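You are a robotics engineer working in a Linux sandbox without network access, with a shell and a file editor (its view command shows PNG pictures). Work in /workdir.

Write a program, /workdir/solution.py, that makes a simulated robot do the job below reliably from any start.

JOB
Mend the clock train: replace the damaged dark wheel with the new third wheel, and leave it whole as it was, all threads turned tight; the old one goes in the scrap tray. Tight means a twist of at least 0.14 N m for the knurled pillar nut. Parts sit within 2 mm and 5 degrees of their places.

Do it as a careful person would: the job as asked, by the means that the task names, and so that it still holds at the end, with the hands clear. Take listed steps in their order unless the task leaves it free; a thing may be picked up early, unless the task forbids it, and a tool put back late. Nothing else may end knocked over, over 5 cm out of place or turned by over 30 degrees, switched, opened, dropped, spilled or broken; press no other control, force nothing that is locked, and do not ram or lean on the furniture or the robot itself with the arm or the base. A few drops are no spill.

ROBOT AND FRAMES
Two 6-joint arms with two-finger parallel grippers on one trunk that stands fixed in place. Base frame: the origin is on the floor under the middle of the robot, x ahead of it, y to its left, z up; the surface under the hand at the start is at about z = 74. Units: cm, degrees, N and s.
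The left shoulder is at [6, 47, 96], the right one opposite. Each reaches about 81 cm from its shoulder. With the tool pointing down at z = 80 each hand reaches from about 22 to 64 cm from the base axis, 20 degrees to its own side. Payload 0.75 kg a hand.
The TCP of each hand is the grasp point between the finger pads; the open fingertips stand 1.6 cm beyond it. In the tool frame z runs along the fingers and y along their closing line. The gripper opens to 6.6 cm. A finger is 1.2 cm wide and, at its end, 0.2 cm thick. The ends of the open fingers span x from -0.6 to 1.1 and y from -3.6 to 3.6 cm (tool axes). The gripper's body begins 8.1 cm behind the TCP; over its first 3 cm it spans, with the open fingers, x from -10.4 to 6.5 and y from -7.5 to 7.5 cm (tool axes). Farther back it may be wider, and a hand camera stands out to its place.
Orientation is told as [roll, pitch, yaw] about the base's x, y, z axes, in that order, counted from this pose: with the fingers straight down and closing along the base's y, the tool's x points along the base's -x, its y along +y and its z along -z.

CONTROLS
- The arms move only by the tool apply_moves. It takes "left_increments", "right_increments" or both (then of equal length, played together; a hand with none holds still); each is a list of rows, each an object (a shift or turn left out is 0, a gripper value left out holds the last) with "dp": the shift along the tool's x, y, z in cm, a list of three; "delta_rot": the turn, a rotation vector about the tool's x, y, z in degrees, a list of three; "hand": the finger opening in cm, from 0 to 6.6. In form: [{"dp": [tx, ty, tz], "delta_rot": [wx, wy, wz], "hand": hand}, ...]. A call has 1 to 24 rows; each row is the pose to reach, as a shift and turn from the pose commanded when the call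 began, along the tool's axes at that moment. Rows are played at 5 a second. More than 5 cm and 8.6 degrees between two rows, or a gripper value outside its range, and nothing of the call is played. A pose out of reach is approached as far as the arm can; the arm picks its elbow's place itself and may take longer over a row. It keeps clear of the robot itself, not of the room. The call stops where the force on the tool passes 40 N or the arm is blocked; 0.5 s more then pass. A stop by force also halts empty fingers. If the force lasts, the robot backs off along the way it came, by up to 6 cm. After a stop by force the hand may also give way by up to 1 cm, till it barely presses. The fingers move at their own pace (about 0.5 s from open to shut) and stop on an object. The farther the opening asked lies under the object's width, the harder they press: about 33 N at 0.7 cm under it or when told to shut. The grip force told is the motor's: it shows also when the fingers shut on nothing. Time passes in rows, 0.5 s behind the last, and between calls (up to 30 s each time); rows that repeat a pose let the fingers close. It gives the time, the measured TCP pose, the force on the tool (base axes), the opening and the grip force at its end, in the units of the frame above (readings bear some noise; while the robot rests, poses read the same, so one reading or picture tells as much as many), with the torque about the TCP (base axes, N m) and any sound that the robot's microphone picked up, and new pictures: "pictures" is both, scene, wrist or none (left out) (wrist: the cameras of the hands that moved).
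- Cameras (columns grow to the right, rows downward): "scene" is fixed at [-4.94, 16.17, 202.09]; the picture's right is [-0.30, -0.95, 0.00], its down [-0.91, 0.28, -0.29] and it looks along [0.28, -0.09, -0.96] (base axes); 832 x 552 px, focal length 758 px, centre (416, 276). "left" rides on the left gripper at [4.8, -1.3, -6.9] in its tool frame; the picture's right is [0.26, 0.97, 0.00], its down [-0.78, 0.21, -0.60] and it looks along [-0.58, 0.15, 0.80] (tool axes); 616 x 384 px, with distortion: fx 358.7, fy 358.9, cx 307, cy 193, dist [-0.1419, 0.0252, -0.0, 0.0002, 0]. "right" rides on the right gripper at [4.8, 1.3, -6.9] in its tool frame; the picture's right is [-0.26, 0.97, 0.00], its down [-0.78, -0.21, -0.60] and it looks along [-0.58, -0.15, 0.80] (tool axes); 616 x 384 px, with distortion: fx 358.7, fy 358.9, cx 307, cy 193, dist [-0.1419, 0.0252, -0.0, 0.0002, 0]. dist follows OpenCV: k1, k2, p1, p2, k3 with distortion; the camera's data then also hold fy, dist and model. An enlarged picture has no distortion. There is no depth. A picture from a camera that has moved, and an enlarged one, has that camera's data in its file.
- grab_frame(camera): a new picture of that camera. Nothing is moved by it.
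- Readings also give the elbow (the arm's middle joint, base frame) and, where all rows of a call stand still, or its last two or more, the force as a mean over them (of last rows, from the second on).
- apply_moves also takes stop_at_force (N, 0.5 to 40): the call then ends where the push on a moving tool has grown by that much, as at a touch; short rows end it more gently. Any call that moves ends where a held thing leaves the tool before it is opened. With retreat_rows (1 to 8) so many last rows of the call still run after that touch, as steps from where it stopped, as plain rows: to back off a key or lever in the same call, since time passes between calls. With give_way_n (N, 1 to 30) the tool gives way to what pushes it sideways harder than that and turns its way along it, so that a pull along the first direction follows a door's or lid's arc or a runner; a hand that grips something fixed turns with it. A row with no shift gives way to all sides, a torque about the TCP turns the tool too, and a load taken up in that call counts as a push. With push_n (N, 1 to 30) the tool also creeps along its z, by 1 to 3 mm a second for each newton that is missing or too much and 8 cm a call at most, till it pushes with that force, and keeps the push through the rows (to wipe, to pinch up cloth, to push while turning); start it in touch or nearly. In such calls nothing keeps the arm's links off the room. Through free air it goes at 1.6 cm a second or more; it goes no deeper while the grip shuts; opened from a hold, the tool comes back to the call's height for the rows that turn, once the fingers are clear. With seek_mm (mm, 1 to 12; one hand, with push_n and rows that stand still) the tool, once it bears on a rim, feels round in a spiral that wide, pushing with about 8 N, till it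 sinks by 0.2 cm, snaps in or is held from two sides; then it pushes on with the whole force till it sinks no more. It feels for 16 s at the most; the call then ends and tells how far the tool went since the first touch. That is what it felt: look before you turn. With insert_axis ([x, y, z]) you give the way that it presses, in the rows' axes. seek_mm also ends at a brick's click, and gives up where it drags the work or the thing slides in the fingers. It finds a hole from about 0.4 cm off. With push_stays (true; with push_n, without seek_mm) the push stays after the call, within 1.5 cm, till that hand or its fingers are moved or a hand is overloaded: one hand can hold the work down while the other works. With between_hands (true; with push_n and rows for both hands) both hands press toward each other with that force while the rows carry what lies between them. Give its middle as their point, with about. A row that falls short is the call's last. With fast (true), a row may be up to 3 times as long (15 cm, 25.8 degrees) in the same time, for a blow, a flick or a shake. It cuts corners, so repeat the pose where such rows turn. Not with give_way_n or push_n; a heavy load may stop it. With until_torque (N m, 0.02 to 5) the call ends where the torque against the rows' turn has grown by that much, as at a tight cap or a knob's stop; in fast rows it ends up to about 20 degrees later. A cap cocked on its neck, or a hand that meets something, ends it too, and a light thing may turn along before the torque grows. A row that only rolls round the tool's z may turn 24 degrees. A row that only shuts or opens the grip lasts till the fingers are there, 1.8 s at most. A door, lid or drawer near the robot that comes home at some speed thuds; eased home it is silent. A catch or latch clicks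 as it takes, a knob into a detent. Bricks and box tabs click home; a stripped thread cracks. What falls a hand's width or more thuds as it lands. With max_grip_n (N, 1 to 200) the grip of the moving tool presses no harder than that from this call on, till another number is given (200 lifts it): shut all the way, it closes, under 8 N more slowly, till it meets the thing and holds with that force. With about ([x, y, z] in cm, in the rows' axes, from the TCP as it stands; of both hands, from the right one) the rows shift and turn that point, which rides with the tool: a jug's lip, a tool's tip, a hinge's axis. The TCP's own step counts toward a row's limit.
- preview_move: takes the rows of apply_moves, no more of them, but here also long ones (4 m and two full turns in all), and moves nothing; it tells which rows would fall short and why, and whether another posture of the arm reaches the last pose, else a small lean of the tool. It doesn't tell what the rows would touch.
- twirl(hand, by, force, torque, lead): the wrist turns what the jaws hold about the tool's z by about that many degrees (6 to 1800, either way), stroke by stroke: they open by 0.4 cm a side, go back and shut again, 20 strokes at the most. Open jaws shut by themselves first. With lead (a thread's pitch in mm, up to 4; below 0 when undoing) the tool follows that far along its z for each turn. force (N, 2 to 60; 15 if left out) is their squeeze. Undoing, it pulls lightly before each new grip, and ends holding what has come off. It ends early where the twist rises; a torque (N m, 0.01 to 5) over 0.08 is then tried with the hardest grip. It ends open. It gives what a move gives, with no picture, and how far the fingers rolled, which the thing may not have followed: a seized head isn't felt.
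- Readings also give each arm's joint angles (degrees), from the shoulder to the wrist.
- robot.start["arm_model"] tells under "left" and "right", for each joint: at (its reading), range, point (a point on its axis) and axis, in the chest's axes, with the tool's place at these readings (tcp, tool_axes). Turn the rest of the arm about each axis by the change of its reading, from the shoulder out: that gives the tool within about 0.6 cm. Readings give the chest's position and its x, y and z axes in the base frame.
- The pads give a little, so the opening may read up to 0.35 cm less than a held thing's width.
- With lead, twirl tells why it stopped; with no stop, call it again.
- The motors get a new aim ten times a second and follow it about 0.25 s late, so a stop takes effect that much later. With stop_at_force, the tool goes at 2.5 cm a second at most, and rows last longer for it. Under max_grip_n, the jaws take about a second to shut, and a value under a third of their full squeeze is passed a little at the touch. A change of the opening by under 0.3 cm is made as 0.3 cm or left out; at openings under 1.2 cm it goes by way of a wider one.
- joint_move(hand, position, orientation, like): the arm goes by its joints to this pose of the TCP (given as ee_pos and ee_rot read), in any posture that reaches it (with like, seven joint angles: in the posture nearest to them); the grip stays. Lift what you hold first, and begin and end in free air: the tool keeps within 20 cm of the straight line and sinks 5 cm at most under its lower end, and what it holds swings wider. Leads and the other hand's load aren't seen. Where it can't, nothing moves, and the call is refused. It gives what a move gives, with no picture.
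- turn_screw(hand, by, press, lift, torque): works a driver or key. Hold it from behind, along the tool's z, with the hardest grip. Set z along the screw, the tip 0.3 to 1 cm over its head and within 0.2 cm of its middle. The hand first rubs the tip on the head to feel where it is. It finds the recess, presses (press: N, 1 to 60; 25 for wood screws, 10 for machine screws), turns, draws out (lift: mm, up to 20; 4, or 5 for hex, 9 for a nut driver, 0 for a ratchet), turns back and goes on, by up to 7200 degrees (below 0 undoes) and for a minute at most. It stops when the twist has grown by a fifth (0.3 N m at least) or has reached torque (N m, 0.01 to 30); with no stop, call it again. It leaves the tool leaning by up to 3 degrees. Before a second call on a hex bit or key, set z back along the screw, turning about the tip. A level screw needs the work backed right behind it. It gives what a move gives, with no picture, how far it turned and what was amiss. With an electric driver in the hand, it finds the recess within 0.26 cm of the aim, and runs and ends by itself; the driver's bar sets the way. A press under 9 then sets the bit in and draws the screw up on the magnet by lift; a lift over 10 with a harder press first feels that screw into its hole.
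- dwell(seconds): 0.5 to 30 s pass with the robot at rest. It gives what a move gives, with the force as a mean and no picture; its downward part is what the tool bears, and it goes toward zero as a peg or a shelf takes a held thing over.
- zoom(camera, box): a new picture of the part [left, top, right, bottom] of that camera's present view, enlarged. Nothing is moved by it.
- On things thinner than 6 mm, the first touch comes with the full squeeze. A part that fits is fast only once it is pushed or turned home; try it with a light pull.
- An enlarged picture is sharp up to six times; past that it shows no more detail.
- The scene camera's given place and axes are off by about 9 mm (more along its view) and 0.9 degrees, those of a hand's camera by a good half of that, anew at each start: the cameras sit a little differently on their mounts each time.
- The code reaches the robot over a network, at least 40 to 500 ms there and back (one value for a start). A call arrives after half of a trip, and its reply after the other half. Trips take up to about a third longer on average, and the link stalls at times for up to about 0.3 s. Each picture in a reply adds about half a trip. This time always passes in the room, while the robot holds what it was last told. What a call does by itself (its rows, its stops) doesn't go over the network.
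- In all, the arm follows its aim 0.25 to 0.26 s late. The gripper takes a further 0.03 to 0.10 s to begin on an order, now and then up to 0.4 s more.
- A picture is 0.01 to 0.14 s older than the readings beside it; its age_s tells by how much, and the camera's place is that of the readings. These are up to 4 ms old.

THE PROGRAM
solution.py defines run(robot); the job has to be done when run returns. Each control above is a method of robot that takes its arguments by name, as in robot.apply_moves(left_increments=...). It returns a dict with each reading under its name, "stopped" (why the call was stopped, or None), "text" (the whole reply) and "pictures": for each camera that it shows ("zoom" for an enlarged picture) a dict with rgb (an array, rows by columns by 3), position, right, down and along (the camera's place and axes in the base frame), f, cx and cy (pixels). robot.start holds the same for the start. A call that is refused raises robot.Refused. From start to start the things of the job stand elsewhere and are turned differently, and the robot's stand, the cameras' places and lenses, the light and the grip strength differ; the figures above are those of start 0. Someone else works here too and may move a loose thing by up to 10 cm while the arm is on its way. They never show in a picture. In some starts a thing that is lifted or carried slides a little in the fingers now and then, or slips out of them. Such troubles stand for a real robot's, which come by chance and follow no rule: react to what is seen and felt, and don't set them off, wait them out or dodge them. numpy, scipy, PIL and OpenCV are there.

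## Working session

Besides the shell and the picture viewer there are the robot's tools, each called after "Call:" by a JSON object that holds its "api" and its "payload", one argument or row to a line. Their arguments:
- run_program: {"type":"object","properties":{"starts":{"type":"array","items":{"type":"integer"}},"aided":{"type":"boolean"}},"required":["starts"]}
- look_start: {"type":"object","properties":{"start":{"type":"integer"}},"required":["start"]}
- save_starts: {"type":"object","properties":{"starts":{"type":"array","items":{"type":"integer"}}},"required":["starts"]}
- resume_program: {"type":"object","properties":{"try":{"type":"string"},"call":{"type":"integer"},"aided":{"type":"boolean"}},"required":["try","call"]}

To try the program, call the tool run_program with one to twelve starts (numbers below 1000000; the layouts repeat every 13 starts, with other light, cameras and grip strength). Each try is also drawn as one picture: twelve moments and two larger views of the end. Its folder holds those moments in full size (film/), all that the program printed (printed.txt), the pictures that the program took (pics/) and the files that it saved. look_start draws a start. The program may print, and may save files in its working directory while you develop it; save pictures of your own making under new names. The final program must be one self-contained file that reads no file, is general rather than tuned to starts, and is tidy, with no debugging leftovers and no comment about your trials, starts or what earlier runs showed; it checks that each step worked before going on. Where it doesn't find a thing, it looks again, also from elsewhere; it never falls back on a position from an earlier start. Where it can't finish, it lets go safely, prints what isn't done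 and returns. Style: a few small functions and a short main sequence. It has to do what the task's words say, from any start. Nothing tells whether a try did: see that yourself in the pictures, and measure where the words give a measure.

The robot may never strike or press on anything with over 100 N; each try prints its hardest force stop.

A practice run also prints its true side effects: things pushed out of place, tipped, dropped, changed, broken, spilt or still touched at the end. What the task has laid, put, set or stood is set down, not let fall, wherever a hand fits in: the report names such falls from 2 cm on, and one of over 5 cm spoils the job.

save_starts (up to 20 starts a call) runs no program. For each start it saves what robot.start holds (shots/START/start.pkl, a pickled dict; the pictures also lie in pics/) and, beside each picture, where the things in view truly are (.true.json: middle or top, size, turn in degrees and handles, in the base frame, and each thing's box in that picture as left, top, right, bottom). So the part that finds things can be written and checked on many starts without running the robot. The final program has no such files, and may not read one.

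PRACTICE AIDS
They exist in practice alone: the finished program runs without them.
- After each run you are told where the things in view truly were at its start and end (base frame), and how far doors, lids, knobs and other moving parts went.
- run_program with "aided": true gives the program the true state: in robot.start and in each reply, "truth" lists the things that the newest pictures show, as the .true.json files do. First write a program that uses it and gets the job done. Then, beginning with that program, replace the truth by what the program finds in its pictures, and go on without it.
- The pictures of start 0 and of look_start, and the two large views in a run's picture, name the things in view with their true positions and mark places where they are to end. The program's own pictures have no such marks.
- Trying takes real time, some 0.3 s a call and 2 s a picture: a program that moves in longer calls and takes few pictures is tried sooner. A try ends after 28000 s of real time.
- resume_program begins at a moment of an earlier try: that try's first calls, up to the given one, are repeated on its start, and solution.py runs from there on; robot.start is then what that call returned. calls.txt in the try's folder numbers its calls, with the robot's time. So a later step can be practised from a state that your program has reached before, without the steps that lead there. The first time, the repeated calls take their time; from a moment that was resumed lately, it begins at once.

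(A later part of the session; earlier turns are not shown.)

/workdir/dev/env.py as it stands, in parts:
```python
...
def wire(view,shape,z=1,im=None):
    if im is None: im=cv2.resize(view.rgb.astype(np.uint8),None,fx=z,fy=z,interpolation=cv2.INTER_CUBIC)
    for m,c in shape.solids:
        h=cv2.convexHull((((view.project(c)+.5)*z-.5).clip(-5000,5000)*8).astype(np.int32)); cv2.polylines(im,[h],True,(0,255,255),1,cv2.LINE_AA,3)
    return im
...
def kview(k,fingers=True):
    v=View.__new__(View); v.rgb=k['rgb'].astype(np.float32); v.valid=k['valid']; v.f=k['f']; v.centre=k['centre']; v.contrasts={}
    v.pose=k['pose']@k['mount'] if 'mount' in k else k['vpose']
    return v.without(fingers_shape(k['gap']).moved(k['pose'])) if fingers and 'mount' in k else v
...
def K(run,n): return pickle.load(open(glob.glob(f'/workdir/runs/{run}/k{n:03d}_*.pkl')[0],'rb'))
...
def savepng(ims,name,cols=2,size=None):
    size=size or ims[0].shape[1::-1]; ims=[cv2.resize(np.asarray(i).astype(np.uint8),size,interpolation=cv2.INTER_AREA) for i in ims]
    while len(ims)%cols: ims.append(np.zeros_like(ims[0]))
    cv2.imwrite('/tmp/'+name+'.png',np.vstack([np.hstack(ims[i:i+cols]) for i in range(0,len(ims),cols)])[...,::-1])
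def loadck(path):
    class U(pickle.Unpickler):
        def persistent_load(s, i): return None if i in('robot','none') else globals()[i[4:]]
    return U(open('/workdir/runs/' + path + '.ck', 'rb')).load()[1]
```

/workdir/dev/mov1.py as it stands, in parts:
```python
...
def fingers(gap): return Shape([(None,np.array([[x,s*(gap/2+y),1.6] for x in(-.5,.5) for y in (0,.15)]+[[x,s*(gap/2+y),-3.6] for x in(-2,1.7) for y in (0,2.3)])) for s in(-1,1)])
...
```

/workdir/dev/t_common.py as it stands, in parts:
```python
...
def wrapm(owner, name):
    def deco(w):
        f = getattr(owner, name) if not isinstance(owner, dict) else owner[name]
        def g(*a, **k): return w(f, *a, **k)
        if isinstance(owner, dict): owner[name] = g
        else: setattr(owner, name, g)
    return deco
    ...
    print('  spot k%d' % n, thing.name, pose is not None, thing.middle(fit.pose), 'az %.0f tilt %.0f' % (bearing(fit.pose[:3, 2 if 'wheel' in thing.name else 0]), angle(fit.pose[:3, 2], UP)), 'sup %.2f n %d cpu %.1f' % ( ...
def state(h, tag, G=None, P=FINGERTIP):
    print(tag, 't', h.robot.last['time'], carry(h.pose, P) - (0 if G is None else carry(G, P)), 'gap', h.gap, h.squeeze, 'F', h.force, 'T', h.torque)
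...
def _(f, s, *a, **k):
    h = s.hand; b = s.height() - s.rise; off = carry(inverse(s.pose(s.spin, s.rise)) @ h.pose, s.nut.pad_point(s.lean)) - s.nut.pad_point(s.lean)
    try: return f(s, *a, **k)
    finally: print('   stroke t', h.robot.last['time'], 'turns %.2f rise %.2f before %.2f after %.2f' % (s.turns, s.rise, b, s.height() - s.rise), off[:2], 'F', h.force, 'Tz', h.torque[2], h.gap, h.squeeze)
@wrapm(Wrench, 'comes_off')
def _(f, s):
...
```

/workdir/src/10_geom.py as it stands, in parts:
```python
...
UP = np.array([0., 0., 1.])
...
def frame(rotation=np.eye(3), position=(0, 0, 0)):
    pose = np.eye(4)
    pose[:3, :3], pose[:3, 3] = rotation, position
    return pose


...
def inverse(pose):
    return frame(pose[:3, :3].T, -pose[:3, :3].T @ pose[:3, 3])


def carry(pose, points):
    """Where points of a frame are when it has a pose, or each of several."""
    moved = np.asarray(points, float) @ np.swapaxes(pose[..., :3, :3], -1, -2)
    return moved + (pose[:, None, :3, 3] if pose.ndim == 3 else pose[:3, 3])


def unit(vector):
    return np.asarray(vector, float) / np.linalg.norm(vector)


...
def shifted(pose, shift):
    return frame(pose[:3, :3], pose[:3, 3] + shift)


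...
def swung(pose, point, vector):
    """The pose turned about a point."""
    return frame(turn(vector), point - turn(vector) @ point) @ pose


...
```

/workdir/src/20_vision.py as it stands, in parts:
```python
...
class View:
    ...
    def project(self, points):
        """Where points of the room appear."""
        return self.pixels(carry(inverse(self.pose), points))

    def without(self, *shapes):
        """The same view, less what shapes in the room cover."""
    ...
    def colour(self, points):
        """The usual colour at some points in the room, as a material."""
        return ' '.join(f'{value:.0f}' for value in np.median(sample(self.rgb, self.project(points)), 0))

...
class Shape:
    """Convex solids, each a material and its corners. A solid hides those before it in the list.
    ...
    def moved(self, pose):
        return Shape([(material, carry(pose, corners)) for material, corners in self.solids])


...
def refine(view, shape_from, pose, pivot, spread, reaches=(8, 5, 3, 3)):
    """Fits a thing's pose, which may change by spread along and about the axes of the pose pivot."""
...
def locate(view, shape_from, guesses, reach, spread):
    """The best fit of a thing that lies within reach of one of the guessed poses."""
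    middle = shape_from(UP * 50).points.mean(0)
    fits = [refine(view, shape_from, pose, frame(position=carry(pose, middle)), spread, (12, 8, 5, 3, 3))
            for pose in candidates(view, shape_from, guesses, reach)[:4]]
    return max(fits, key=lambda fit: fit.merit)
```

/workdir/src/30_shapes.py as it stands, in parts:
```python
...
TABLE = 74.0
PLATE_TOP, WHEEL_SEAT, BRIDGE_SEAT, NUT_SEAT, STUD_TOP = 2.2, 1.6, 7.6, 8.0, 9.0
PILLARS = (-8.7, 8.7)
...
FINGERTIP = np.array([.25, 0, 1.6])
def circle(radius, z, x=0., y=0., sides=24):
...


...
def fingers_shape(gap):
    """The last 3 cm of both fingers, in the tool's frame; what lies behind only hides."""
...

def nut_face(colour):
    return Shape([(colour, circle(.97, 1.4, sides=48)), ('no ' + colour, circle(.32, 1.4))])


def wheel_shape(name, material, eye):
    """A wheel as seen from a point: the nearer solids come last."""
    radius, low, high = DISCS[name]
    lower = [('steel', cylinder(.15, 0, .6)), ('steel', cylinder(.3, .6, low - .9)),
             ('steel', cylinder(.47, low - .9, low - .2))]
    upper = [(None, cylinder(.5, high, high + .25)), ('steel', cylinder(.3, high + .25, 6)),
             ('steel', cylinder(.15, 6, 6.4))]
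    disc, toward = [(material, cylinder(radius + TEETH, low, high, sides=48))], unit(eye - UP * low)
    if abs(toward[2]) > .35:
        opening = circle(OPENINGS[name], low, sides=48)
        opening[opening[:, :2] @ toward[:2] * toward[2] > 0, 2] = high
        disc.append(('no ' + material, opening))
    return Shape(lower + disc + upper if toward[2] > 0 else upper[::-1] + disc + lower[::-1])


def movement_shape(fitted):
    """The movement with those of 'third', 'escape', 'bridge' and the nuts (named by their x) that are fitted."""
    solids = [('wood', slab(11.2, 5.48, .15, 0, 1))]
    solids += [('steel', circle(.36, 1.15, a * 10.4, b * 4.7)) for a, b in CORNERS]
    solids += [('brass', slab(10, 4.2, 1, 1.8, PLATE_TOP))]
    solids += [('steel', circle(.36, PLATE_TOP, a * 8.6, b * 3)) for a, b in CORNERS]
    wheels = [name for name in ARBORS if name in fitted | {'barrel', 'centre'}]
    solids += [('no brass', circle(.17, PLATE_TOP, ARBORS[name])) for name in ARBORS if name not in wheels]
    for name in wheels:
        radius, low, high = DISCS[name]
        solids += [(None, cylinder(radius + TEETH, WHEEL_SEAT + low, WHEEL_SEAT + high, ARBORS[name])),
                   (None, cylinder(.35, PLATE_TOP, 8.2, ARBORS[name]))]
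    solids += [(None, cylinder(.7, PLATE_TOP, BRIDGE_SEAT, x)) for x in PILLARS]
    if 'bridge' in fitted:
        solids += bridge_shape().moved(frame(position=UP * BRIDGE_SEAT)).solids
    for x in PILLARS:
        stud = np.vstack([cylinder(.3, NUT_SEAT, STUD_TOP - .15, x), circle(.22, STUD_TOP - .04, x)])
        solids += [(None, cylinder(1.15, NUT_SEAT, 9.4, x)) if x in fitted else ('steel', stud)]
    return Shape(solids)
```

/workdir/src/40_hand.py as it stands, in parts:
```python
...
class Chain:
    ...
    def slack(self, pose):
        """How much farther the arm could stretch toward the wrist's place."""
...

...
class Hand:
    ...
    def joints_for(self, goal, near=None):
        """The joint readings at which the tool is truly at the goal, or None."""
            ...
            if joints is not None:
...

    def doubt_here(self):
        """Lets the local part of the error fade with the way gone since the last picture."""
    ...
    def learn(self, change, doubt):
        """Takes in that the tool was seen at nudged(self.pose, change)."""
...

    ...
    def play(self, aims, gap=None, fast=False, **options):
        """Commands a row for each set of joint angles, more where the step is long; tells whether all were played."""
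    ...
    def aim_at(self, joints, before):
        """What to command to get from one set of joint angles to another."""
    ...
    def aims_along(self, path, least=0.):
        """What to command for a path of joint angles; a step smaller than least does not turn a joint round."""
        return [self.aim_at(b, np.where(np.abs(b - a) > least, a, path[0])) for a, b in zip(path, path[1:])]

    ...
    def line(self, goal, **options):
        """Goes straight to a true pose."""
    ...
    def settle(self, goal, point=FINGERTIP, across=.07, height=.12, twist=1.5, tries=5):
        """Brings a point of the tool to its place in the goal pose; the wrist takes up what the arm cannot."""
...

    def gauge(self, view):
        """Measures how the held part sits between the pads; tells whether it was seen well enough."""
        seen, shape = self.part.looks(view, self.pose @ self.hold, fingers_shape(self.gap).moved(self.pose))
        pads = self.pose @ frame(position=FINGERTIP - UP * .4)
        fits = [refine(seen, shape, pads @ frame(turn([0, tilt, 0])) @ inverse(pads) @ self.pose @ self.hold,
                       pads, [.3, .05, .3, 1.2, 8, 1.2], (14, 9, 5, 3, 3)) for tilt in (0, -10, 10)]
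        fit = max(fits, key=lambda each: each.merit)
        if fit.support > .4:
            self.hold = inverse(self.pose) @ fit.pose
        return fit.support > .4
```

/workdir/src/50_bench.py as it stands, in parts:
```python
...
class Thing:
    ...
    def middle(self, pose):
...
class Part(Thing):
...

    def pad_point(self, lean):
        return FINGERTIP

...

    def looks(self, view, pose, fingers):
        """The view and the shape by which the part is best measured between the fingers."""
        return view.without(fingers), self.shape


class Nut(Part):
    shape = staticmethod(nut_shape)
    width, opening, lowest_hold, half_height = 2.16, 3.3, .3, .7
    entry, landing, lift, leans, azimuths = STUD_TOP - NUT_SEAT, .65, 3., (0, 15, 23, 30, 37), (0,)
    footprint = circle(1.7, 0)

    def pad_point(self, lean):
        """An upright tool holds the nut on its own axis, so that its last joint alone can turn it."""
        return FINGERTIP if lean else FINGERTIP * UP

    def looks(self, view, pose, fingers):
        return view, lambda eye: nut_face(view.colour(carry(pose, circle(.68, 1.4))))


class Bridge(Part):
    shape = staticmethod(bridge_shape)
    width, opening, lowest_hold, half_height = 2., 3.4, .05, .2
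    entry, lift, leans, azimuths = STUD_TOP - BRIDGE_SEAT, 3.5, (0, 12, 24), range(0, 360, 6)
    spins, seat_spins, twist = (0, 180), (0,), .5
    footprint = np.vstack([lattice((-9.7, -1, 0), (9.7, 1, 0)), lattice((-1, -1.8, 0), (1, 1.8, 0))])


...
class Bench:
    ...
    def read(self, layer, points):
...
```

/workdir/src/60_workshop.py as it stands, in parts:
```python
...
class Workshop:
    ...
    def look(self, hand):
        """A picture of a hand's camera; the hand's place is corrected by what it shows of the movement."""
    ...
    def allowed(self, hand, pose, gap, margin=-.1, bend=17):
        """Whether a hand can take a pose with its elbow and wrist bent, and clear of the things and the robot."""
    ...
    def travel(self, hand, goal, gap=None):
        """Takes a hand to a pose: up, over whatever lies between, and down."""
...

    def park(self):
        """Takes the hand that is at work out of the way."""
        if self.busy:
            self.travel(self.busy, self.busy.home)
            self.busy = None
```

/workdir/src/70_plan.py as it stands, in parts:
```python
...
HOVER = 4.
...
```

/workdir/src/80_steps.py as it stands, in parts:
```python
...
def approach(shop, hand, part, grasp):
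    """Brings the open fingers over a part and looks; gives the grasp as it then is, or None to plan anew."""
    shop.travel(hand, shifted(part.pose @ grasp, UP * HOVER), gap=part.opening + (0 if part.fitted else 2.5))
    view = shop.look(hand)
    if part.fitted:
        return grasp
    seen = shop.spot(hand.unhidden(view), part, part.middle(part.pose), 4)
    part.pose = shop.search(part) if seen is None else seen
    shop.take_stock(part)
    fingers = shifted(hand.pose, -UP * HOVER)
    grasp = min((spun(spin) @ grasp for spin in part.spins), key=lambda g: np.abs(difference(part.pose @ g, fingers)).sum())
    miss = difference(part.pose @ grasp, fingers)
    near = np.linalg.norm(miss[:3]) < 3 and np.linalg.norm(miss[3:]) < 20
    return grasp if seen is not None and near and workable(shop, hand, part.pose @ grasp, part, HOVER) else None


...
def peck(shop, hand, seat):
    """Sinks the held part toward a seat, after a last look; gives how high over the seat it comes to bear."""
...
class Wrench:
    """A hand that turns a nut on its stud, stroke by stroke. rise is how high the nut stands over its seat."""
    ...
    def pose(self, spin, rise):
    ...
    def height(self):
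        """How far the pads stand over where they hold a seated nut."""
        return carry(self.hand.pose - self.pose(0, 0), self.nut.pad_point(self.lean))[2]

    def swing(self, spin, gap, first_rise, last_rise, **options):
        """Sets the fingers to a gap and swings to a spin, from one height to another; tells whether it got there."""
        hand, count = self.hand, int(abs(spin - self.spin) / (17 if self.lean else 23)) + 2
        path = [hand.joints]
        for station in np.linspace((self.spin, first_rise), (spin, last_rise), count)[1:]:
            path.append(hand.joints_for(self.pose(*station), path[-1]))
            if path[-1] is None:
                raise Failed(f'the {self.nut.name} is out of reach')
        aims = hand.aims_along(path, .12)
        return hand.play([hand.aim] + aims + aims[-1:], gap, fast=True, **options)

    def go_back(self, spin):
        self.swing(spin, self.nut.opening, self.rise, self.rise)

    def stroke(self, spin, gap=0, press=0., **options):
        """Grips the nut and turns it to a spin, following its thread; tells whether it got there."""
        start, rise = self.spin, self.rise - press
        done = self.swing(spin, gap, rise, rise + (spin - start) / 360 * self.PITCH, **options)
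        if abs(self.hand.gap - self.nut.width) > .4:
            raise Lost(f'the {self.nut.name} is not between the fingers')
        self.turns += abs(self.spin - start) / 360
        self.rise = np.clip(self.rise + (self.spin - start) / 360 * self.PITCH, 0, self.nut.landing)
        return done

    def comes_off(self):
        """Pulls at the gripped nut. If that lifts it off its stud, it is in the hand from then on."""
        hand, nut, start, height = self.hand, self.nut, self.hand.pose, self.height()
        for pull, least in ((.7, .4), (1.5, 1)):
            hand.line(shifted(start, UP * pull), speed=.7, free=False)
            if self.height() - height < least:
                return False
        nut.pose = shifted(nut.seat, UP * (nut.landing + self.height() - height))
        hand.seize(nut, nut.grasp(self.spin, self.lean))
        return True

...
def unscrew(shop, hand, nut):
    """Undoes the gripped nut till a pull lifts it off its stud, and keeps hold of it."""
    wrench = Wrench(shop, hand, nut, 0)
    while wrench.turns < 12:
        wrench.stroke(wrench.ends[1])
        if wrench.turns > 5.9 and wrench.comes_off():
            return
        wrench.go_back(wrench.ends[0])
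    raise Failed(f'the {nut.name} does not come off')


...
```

```bash
cd /workdir
python3 - <<'E'
p='src/30_shapes.py'; s=open(p).read()
i=s.index('def nut_face'); j=s.index('def wheel_shape'); s=s[:i]+s[j:]
s=s.replace("2.2, 1.6, 7.6, 8.0, 9.0","2.2, 1.6, 7.6, 8.0, 8.95").replace("STUD_TOP - .15, x), circle(.22, STUD_TOP - .04, x)","STUD_TOP - .1, x), circle(.22, STUD_TOP, x)")
open(p,'w').write(s)

p='src/40_hand.py'; s=open(p).read()
s=s.replace('''        """What to command for a path of joint angles; a step smaller than least does not turn a joint round."""
        return [self.aim_at(b, np.where(np.abs(b - a) > least, a, path[0])) for a, b in zip(path, path[1:])]''','''        """What to command for a path of joint angles; a joint that moves by less than least in all is left slack."""
        return [self.aim_at(b, np.where(np.ptp(path, axis=0) > least, a, b)) for a, b in zip(path, path[1:])]''')
i=s.index('    def gauge(self, view):')
s=s[:i]+'''    def gauge(self, view):
        """Measures how the held part sits between the pads; tells whether it was seen well enough."""
        seen = self.part.seen_in(self, view, self.pose @ self.hold)
        if seen is not None:
            self.hold = inverse(self.pose) @ seen
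        return seen is not None

    def feel(self, point, place):
        """Corrects the tool's place from the fingers having shut on something fixed, midway between them."""
        self.doubt_here()
        across = np.r_[self.pose[:3, 1], 0, 0, 0]
        miss = (place - carry(self.pose, point)) @ across[:3]
        self.learn(miss * across, 1e3 * (np.eye(6) - np.outer(across, across)) + .06 ** 2 * np.eye(6))
'''
open(p,'w').write(s)

p='src/50_bench.py'; s=open(p).read()
s=s.replace('''    def looks(self, view, pose, fingers):
        """The view and the shape by which the part is best measured between the fingers."""
        return view.without(fingers), self.shape
''','''    def seen_in(self, hand, view, pose):
        """Its pose, which is about the given one, as the camera of the hand that holds it shows it; or None."""
        view, pads = view.without(fingers_shape(hand.gap).moved(hand.pose)), hand.pose @ frame(position=FINGERTIP - UP * .4)
        fits = [refine(view, self.shape, swung(pose, pads[:3, 3], pads[:3, 1] * tilt), pads, [.3, .05, .3, 1.2, 8, 1.2],
                       (14, 9, 5, 3, 3)) for tilt in (0, -10, 10)]
        fit = max(fits, key=lambda each: each.merit)
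        return fit.pose if fit.support > .4 else None
''')
i=s.index('    def pad_point(self, lean):\n        """An upright tool'); j=s.index('class Bridge')
s=s[:i]+'''    def seen_in(self, hand, view, pose):
        """Only its bore shows well, which tells the line of sight but neither the distance nor a tilt."""
        bore = Shape([('no ' + view.colour(carry(pose, circle(.68, 1.4))), circle(.32, 1.4))])
        fit = locate(view, lambda eye: bore, [pose], .7, [.3, .3, .3, .1, .1, .1])
        sight_line = unit(carry(fit.pose, UP * 1.4) - view.pose[:3, 3])
        shift = carry(fit.pose - pose, UP * 1.4)
        return shifted(pose, shift - sight_line * (shift @ sight_line)) if fit.support > .6 else None


'''+s[j:]
s=s.replace("STUD_TOP - NUT_SEAT, .65, 3.","STUD_TOP - NUT_SEAT, .6, 3.")
open(p,'w').write(s)

p='src/60_workshop.py'; s=open(p).read()
s=s.replace('''    def park(self):''','''    def come_over(self, hand, goal, gap=None):
        """Takes a hand over a nut's place. A leaning hand's camera looks past it, so it first looks from farther back."""
        back = goal[:3, 2] * [-18, -18, 0]
        if np.linalg.norm(back) > 3 and self.allowed(hand, shifted(goal, back + UP), hand.gap):
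            self.travel(hand, shifted(goal, back + UP), gap)
            self.look(hand)
        self.travel(hand, goal, gap)

    def park(self):''')
open(p,'w').write(s)

p='src/80_steps.py'; s=open(p).read()
s=s.replace('''    shop.travel(hand, shifted(part.pose @ grasp, UP * HOVER), gap=part.opening + (0 if part.fitted else 2.5))
''','''    go = shop.come_over if part.fitted and isinstance(part, Nut) else shop.travel
    go(hand, shifted(part.pose @ grasp, UP * HOVER), gap=part.opening + (0 if part.fitted else 2.5))
''')
s=s.replace("self.nut.pad_point(self.lean))[2]","FINGERTIP)[2]")
s=s.replace('''        aims = hand.aims_along(path, .12)
        return hand.play([hand.aim] + aims + aims[-1:], gap, fast=True, **options)

    def go_back(self, spin):
        self.swing(spin, self.nut.opening, self.rise, self.rise)
''','''        aims = hand.aims_along(path, 1.5)
        return hand.play([hand.aim] + aims + aims[-1:], gap, fast=True, **options)

    def go_back(self, spin):
        """Swings the open fingers to a spin, and learns from where they come to rest."""
        hand, goal = self.hand, self.pose(spin, self.rise)
        self.swing(spin, self.nut.opening, self.rise, self.rise)
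        hand.lag += .5 * np.clip(hand.joints_for(goal, hand.joints) - hand.joints, -.6, .6)
        hand.settle(goal, across=.2, height=.2, twist=3, tries=2)
''')
s=s.replace('''        self.turns += abs(''','''        self.hand.feel(FINGERTIP, self.nut.seat[:3, 3] + UP * (self.rise + self.nut.half_height))
        self.turns += abs(''')
s=s.replace('''            if self.height() - height < least:
                return False''','''            if self.height() - height < least:
                hand.line(start, free=False)
                return False''')
s=s.replace('''    wrench = Wrench(shop, hand, nut, 0)
    while wrench.turns < 12:''','''    wrench = Wrench(shop, hand, nut, 0)
    hand.feel(FINGERTIP, nut.middle(nut.seat))
    if wrench.ends[1] - wrench.spin > 120:
        wrench.stroke(wrench.spin + 80)
    while wrench.turns < 12:''')
open(p,'w').write(s)
p='dev/t_common.py'; s=open(p).read()
s=s.replace("s.nut.pad_point(s.lean)","FINGERTIP")
s+='''@wrapm(Hand, 'feel')
def _(f, h, point, place):
    b = h.pose; m = (place - carry(b, point)) @ b[:3, 1]; f(h, point, place); h.felt = '%.2f>%.2f' % (m, (place - carry(h.pose, point)) @ b[:3, 1])
'''
s=s.replace("h.gap, h.squeeze)\n@wrapm(Wrench, 'comes_off')","h.gap, h.squeeze, getattr(h, 'felt', ''))\n@wrapm(Wrench, 'comes_off')")
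open(p,'w').write(s)
E
cat > /tmp/a.py <<'E'
exec(open('/workdir/dev/env.py').read())
w=loadck('016_start7/out0'); nut=Nut('n',8.7,w.movement,(8.7,0,8))
ims=[]
for run,ns in (('016_start7',(7,8,10,11)),('018_start7',(18,22,23,49,50,59)),('019_start0',(7,)),('019_start11',(7,)),('019_start2',(7,))):
  for n in ns:
    k=K(run,n); v=kview(k,False); P=k['pose']@k['hold']; Q=nut.seen_in(None,v,P)
    print(run,n,k['hold'][:3,3],None if Q is None else (inverse(k['pose'])@Q)[:3,3])
    im=wire(v,Shape([(None,circle(.32,1.4))]).moved(P if Q is None else Q),3); c=v.project(carry(P,[0,0,1]))*3; ims.append(cv2.getRectSubPix(im,(300,300),tuple(c.tolist())))
savepng(ims,'a',5)
E
python3 /tmp/a.py
```

```text
016_start7 7 [0.44 0.   2.06] [0.52 0.06 2.12]
016_start7 8 [0.44 0.   2.06] [0.52 0.02 2.12]
016_start7 10 [0.  0.  1.9] [0.03 0.12 1.95]
016_start7 11 [-0.16  0.04  2.24] [-0.16  0.05  2.24]
018_start7 18 [-0.04  0.    1.92] [-0.    0.05  1.95]
018_start7 22 [ 0.61 -0.    2.19] [0.6  0.04 2.19]
018_start7 23 [0.62 0.03 2.12] [0.61 0.05 2.12]
018_start7 49 [-0.02  0.    1.89] [-0.01 -0.01  1.89]
018_start7 50 [0.25 0.03 1.54] [0.24 0.04 1.54]
018_start7 59 [0.44 0.   2.04] [ 0.41 -0.03  2.01]
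019_start0 7 [0.04 0.   1.96] [ 0.05 -0.    1.96]
019_start11 7 [0.07 0.   1.85] [-0.08 -0.02  1.76]
019_start2 7 [ 0.16 -0.    2.04] None
```

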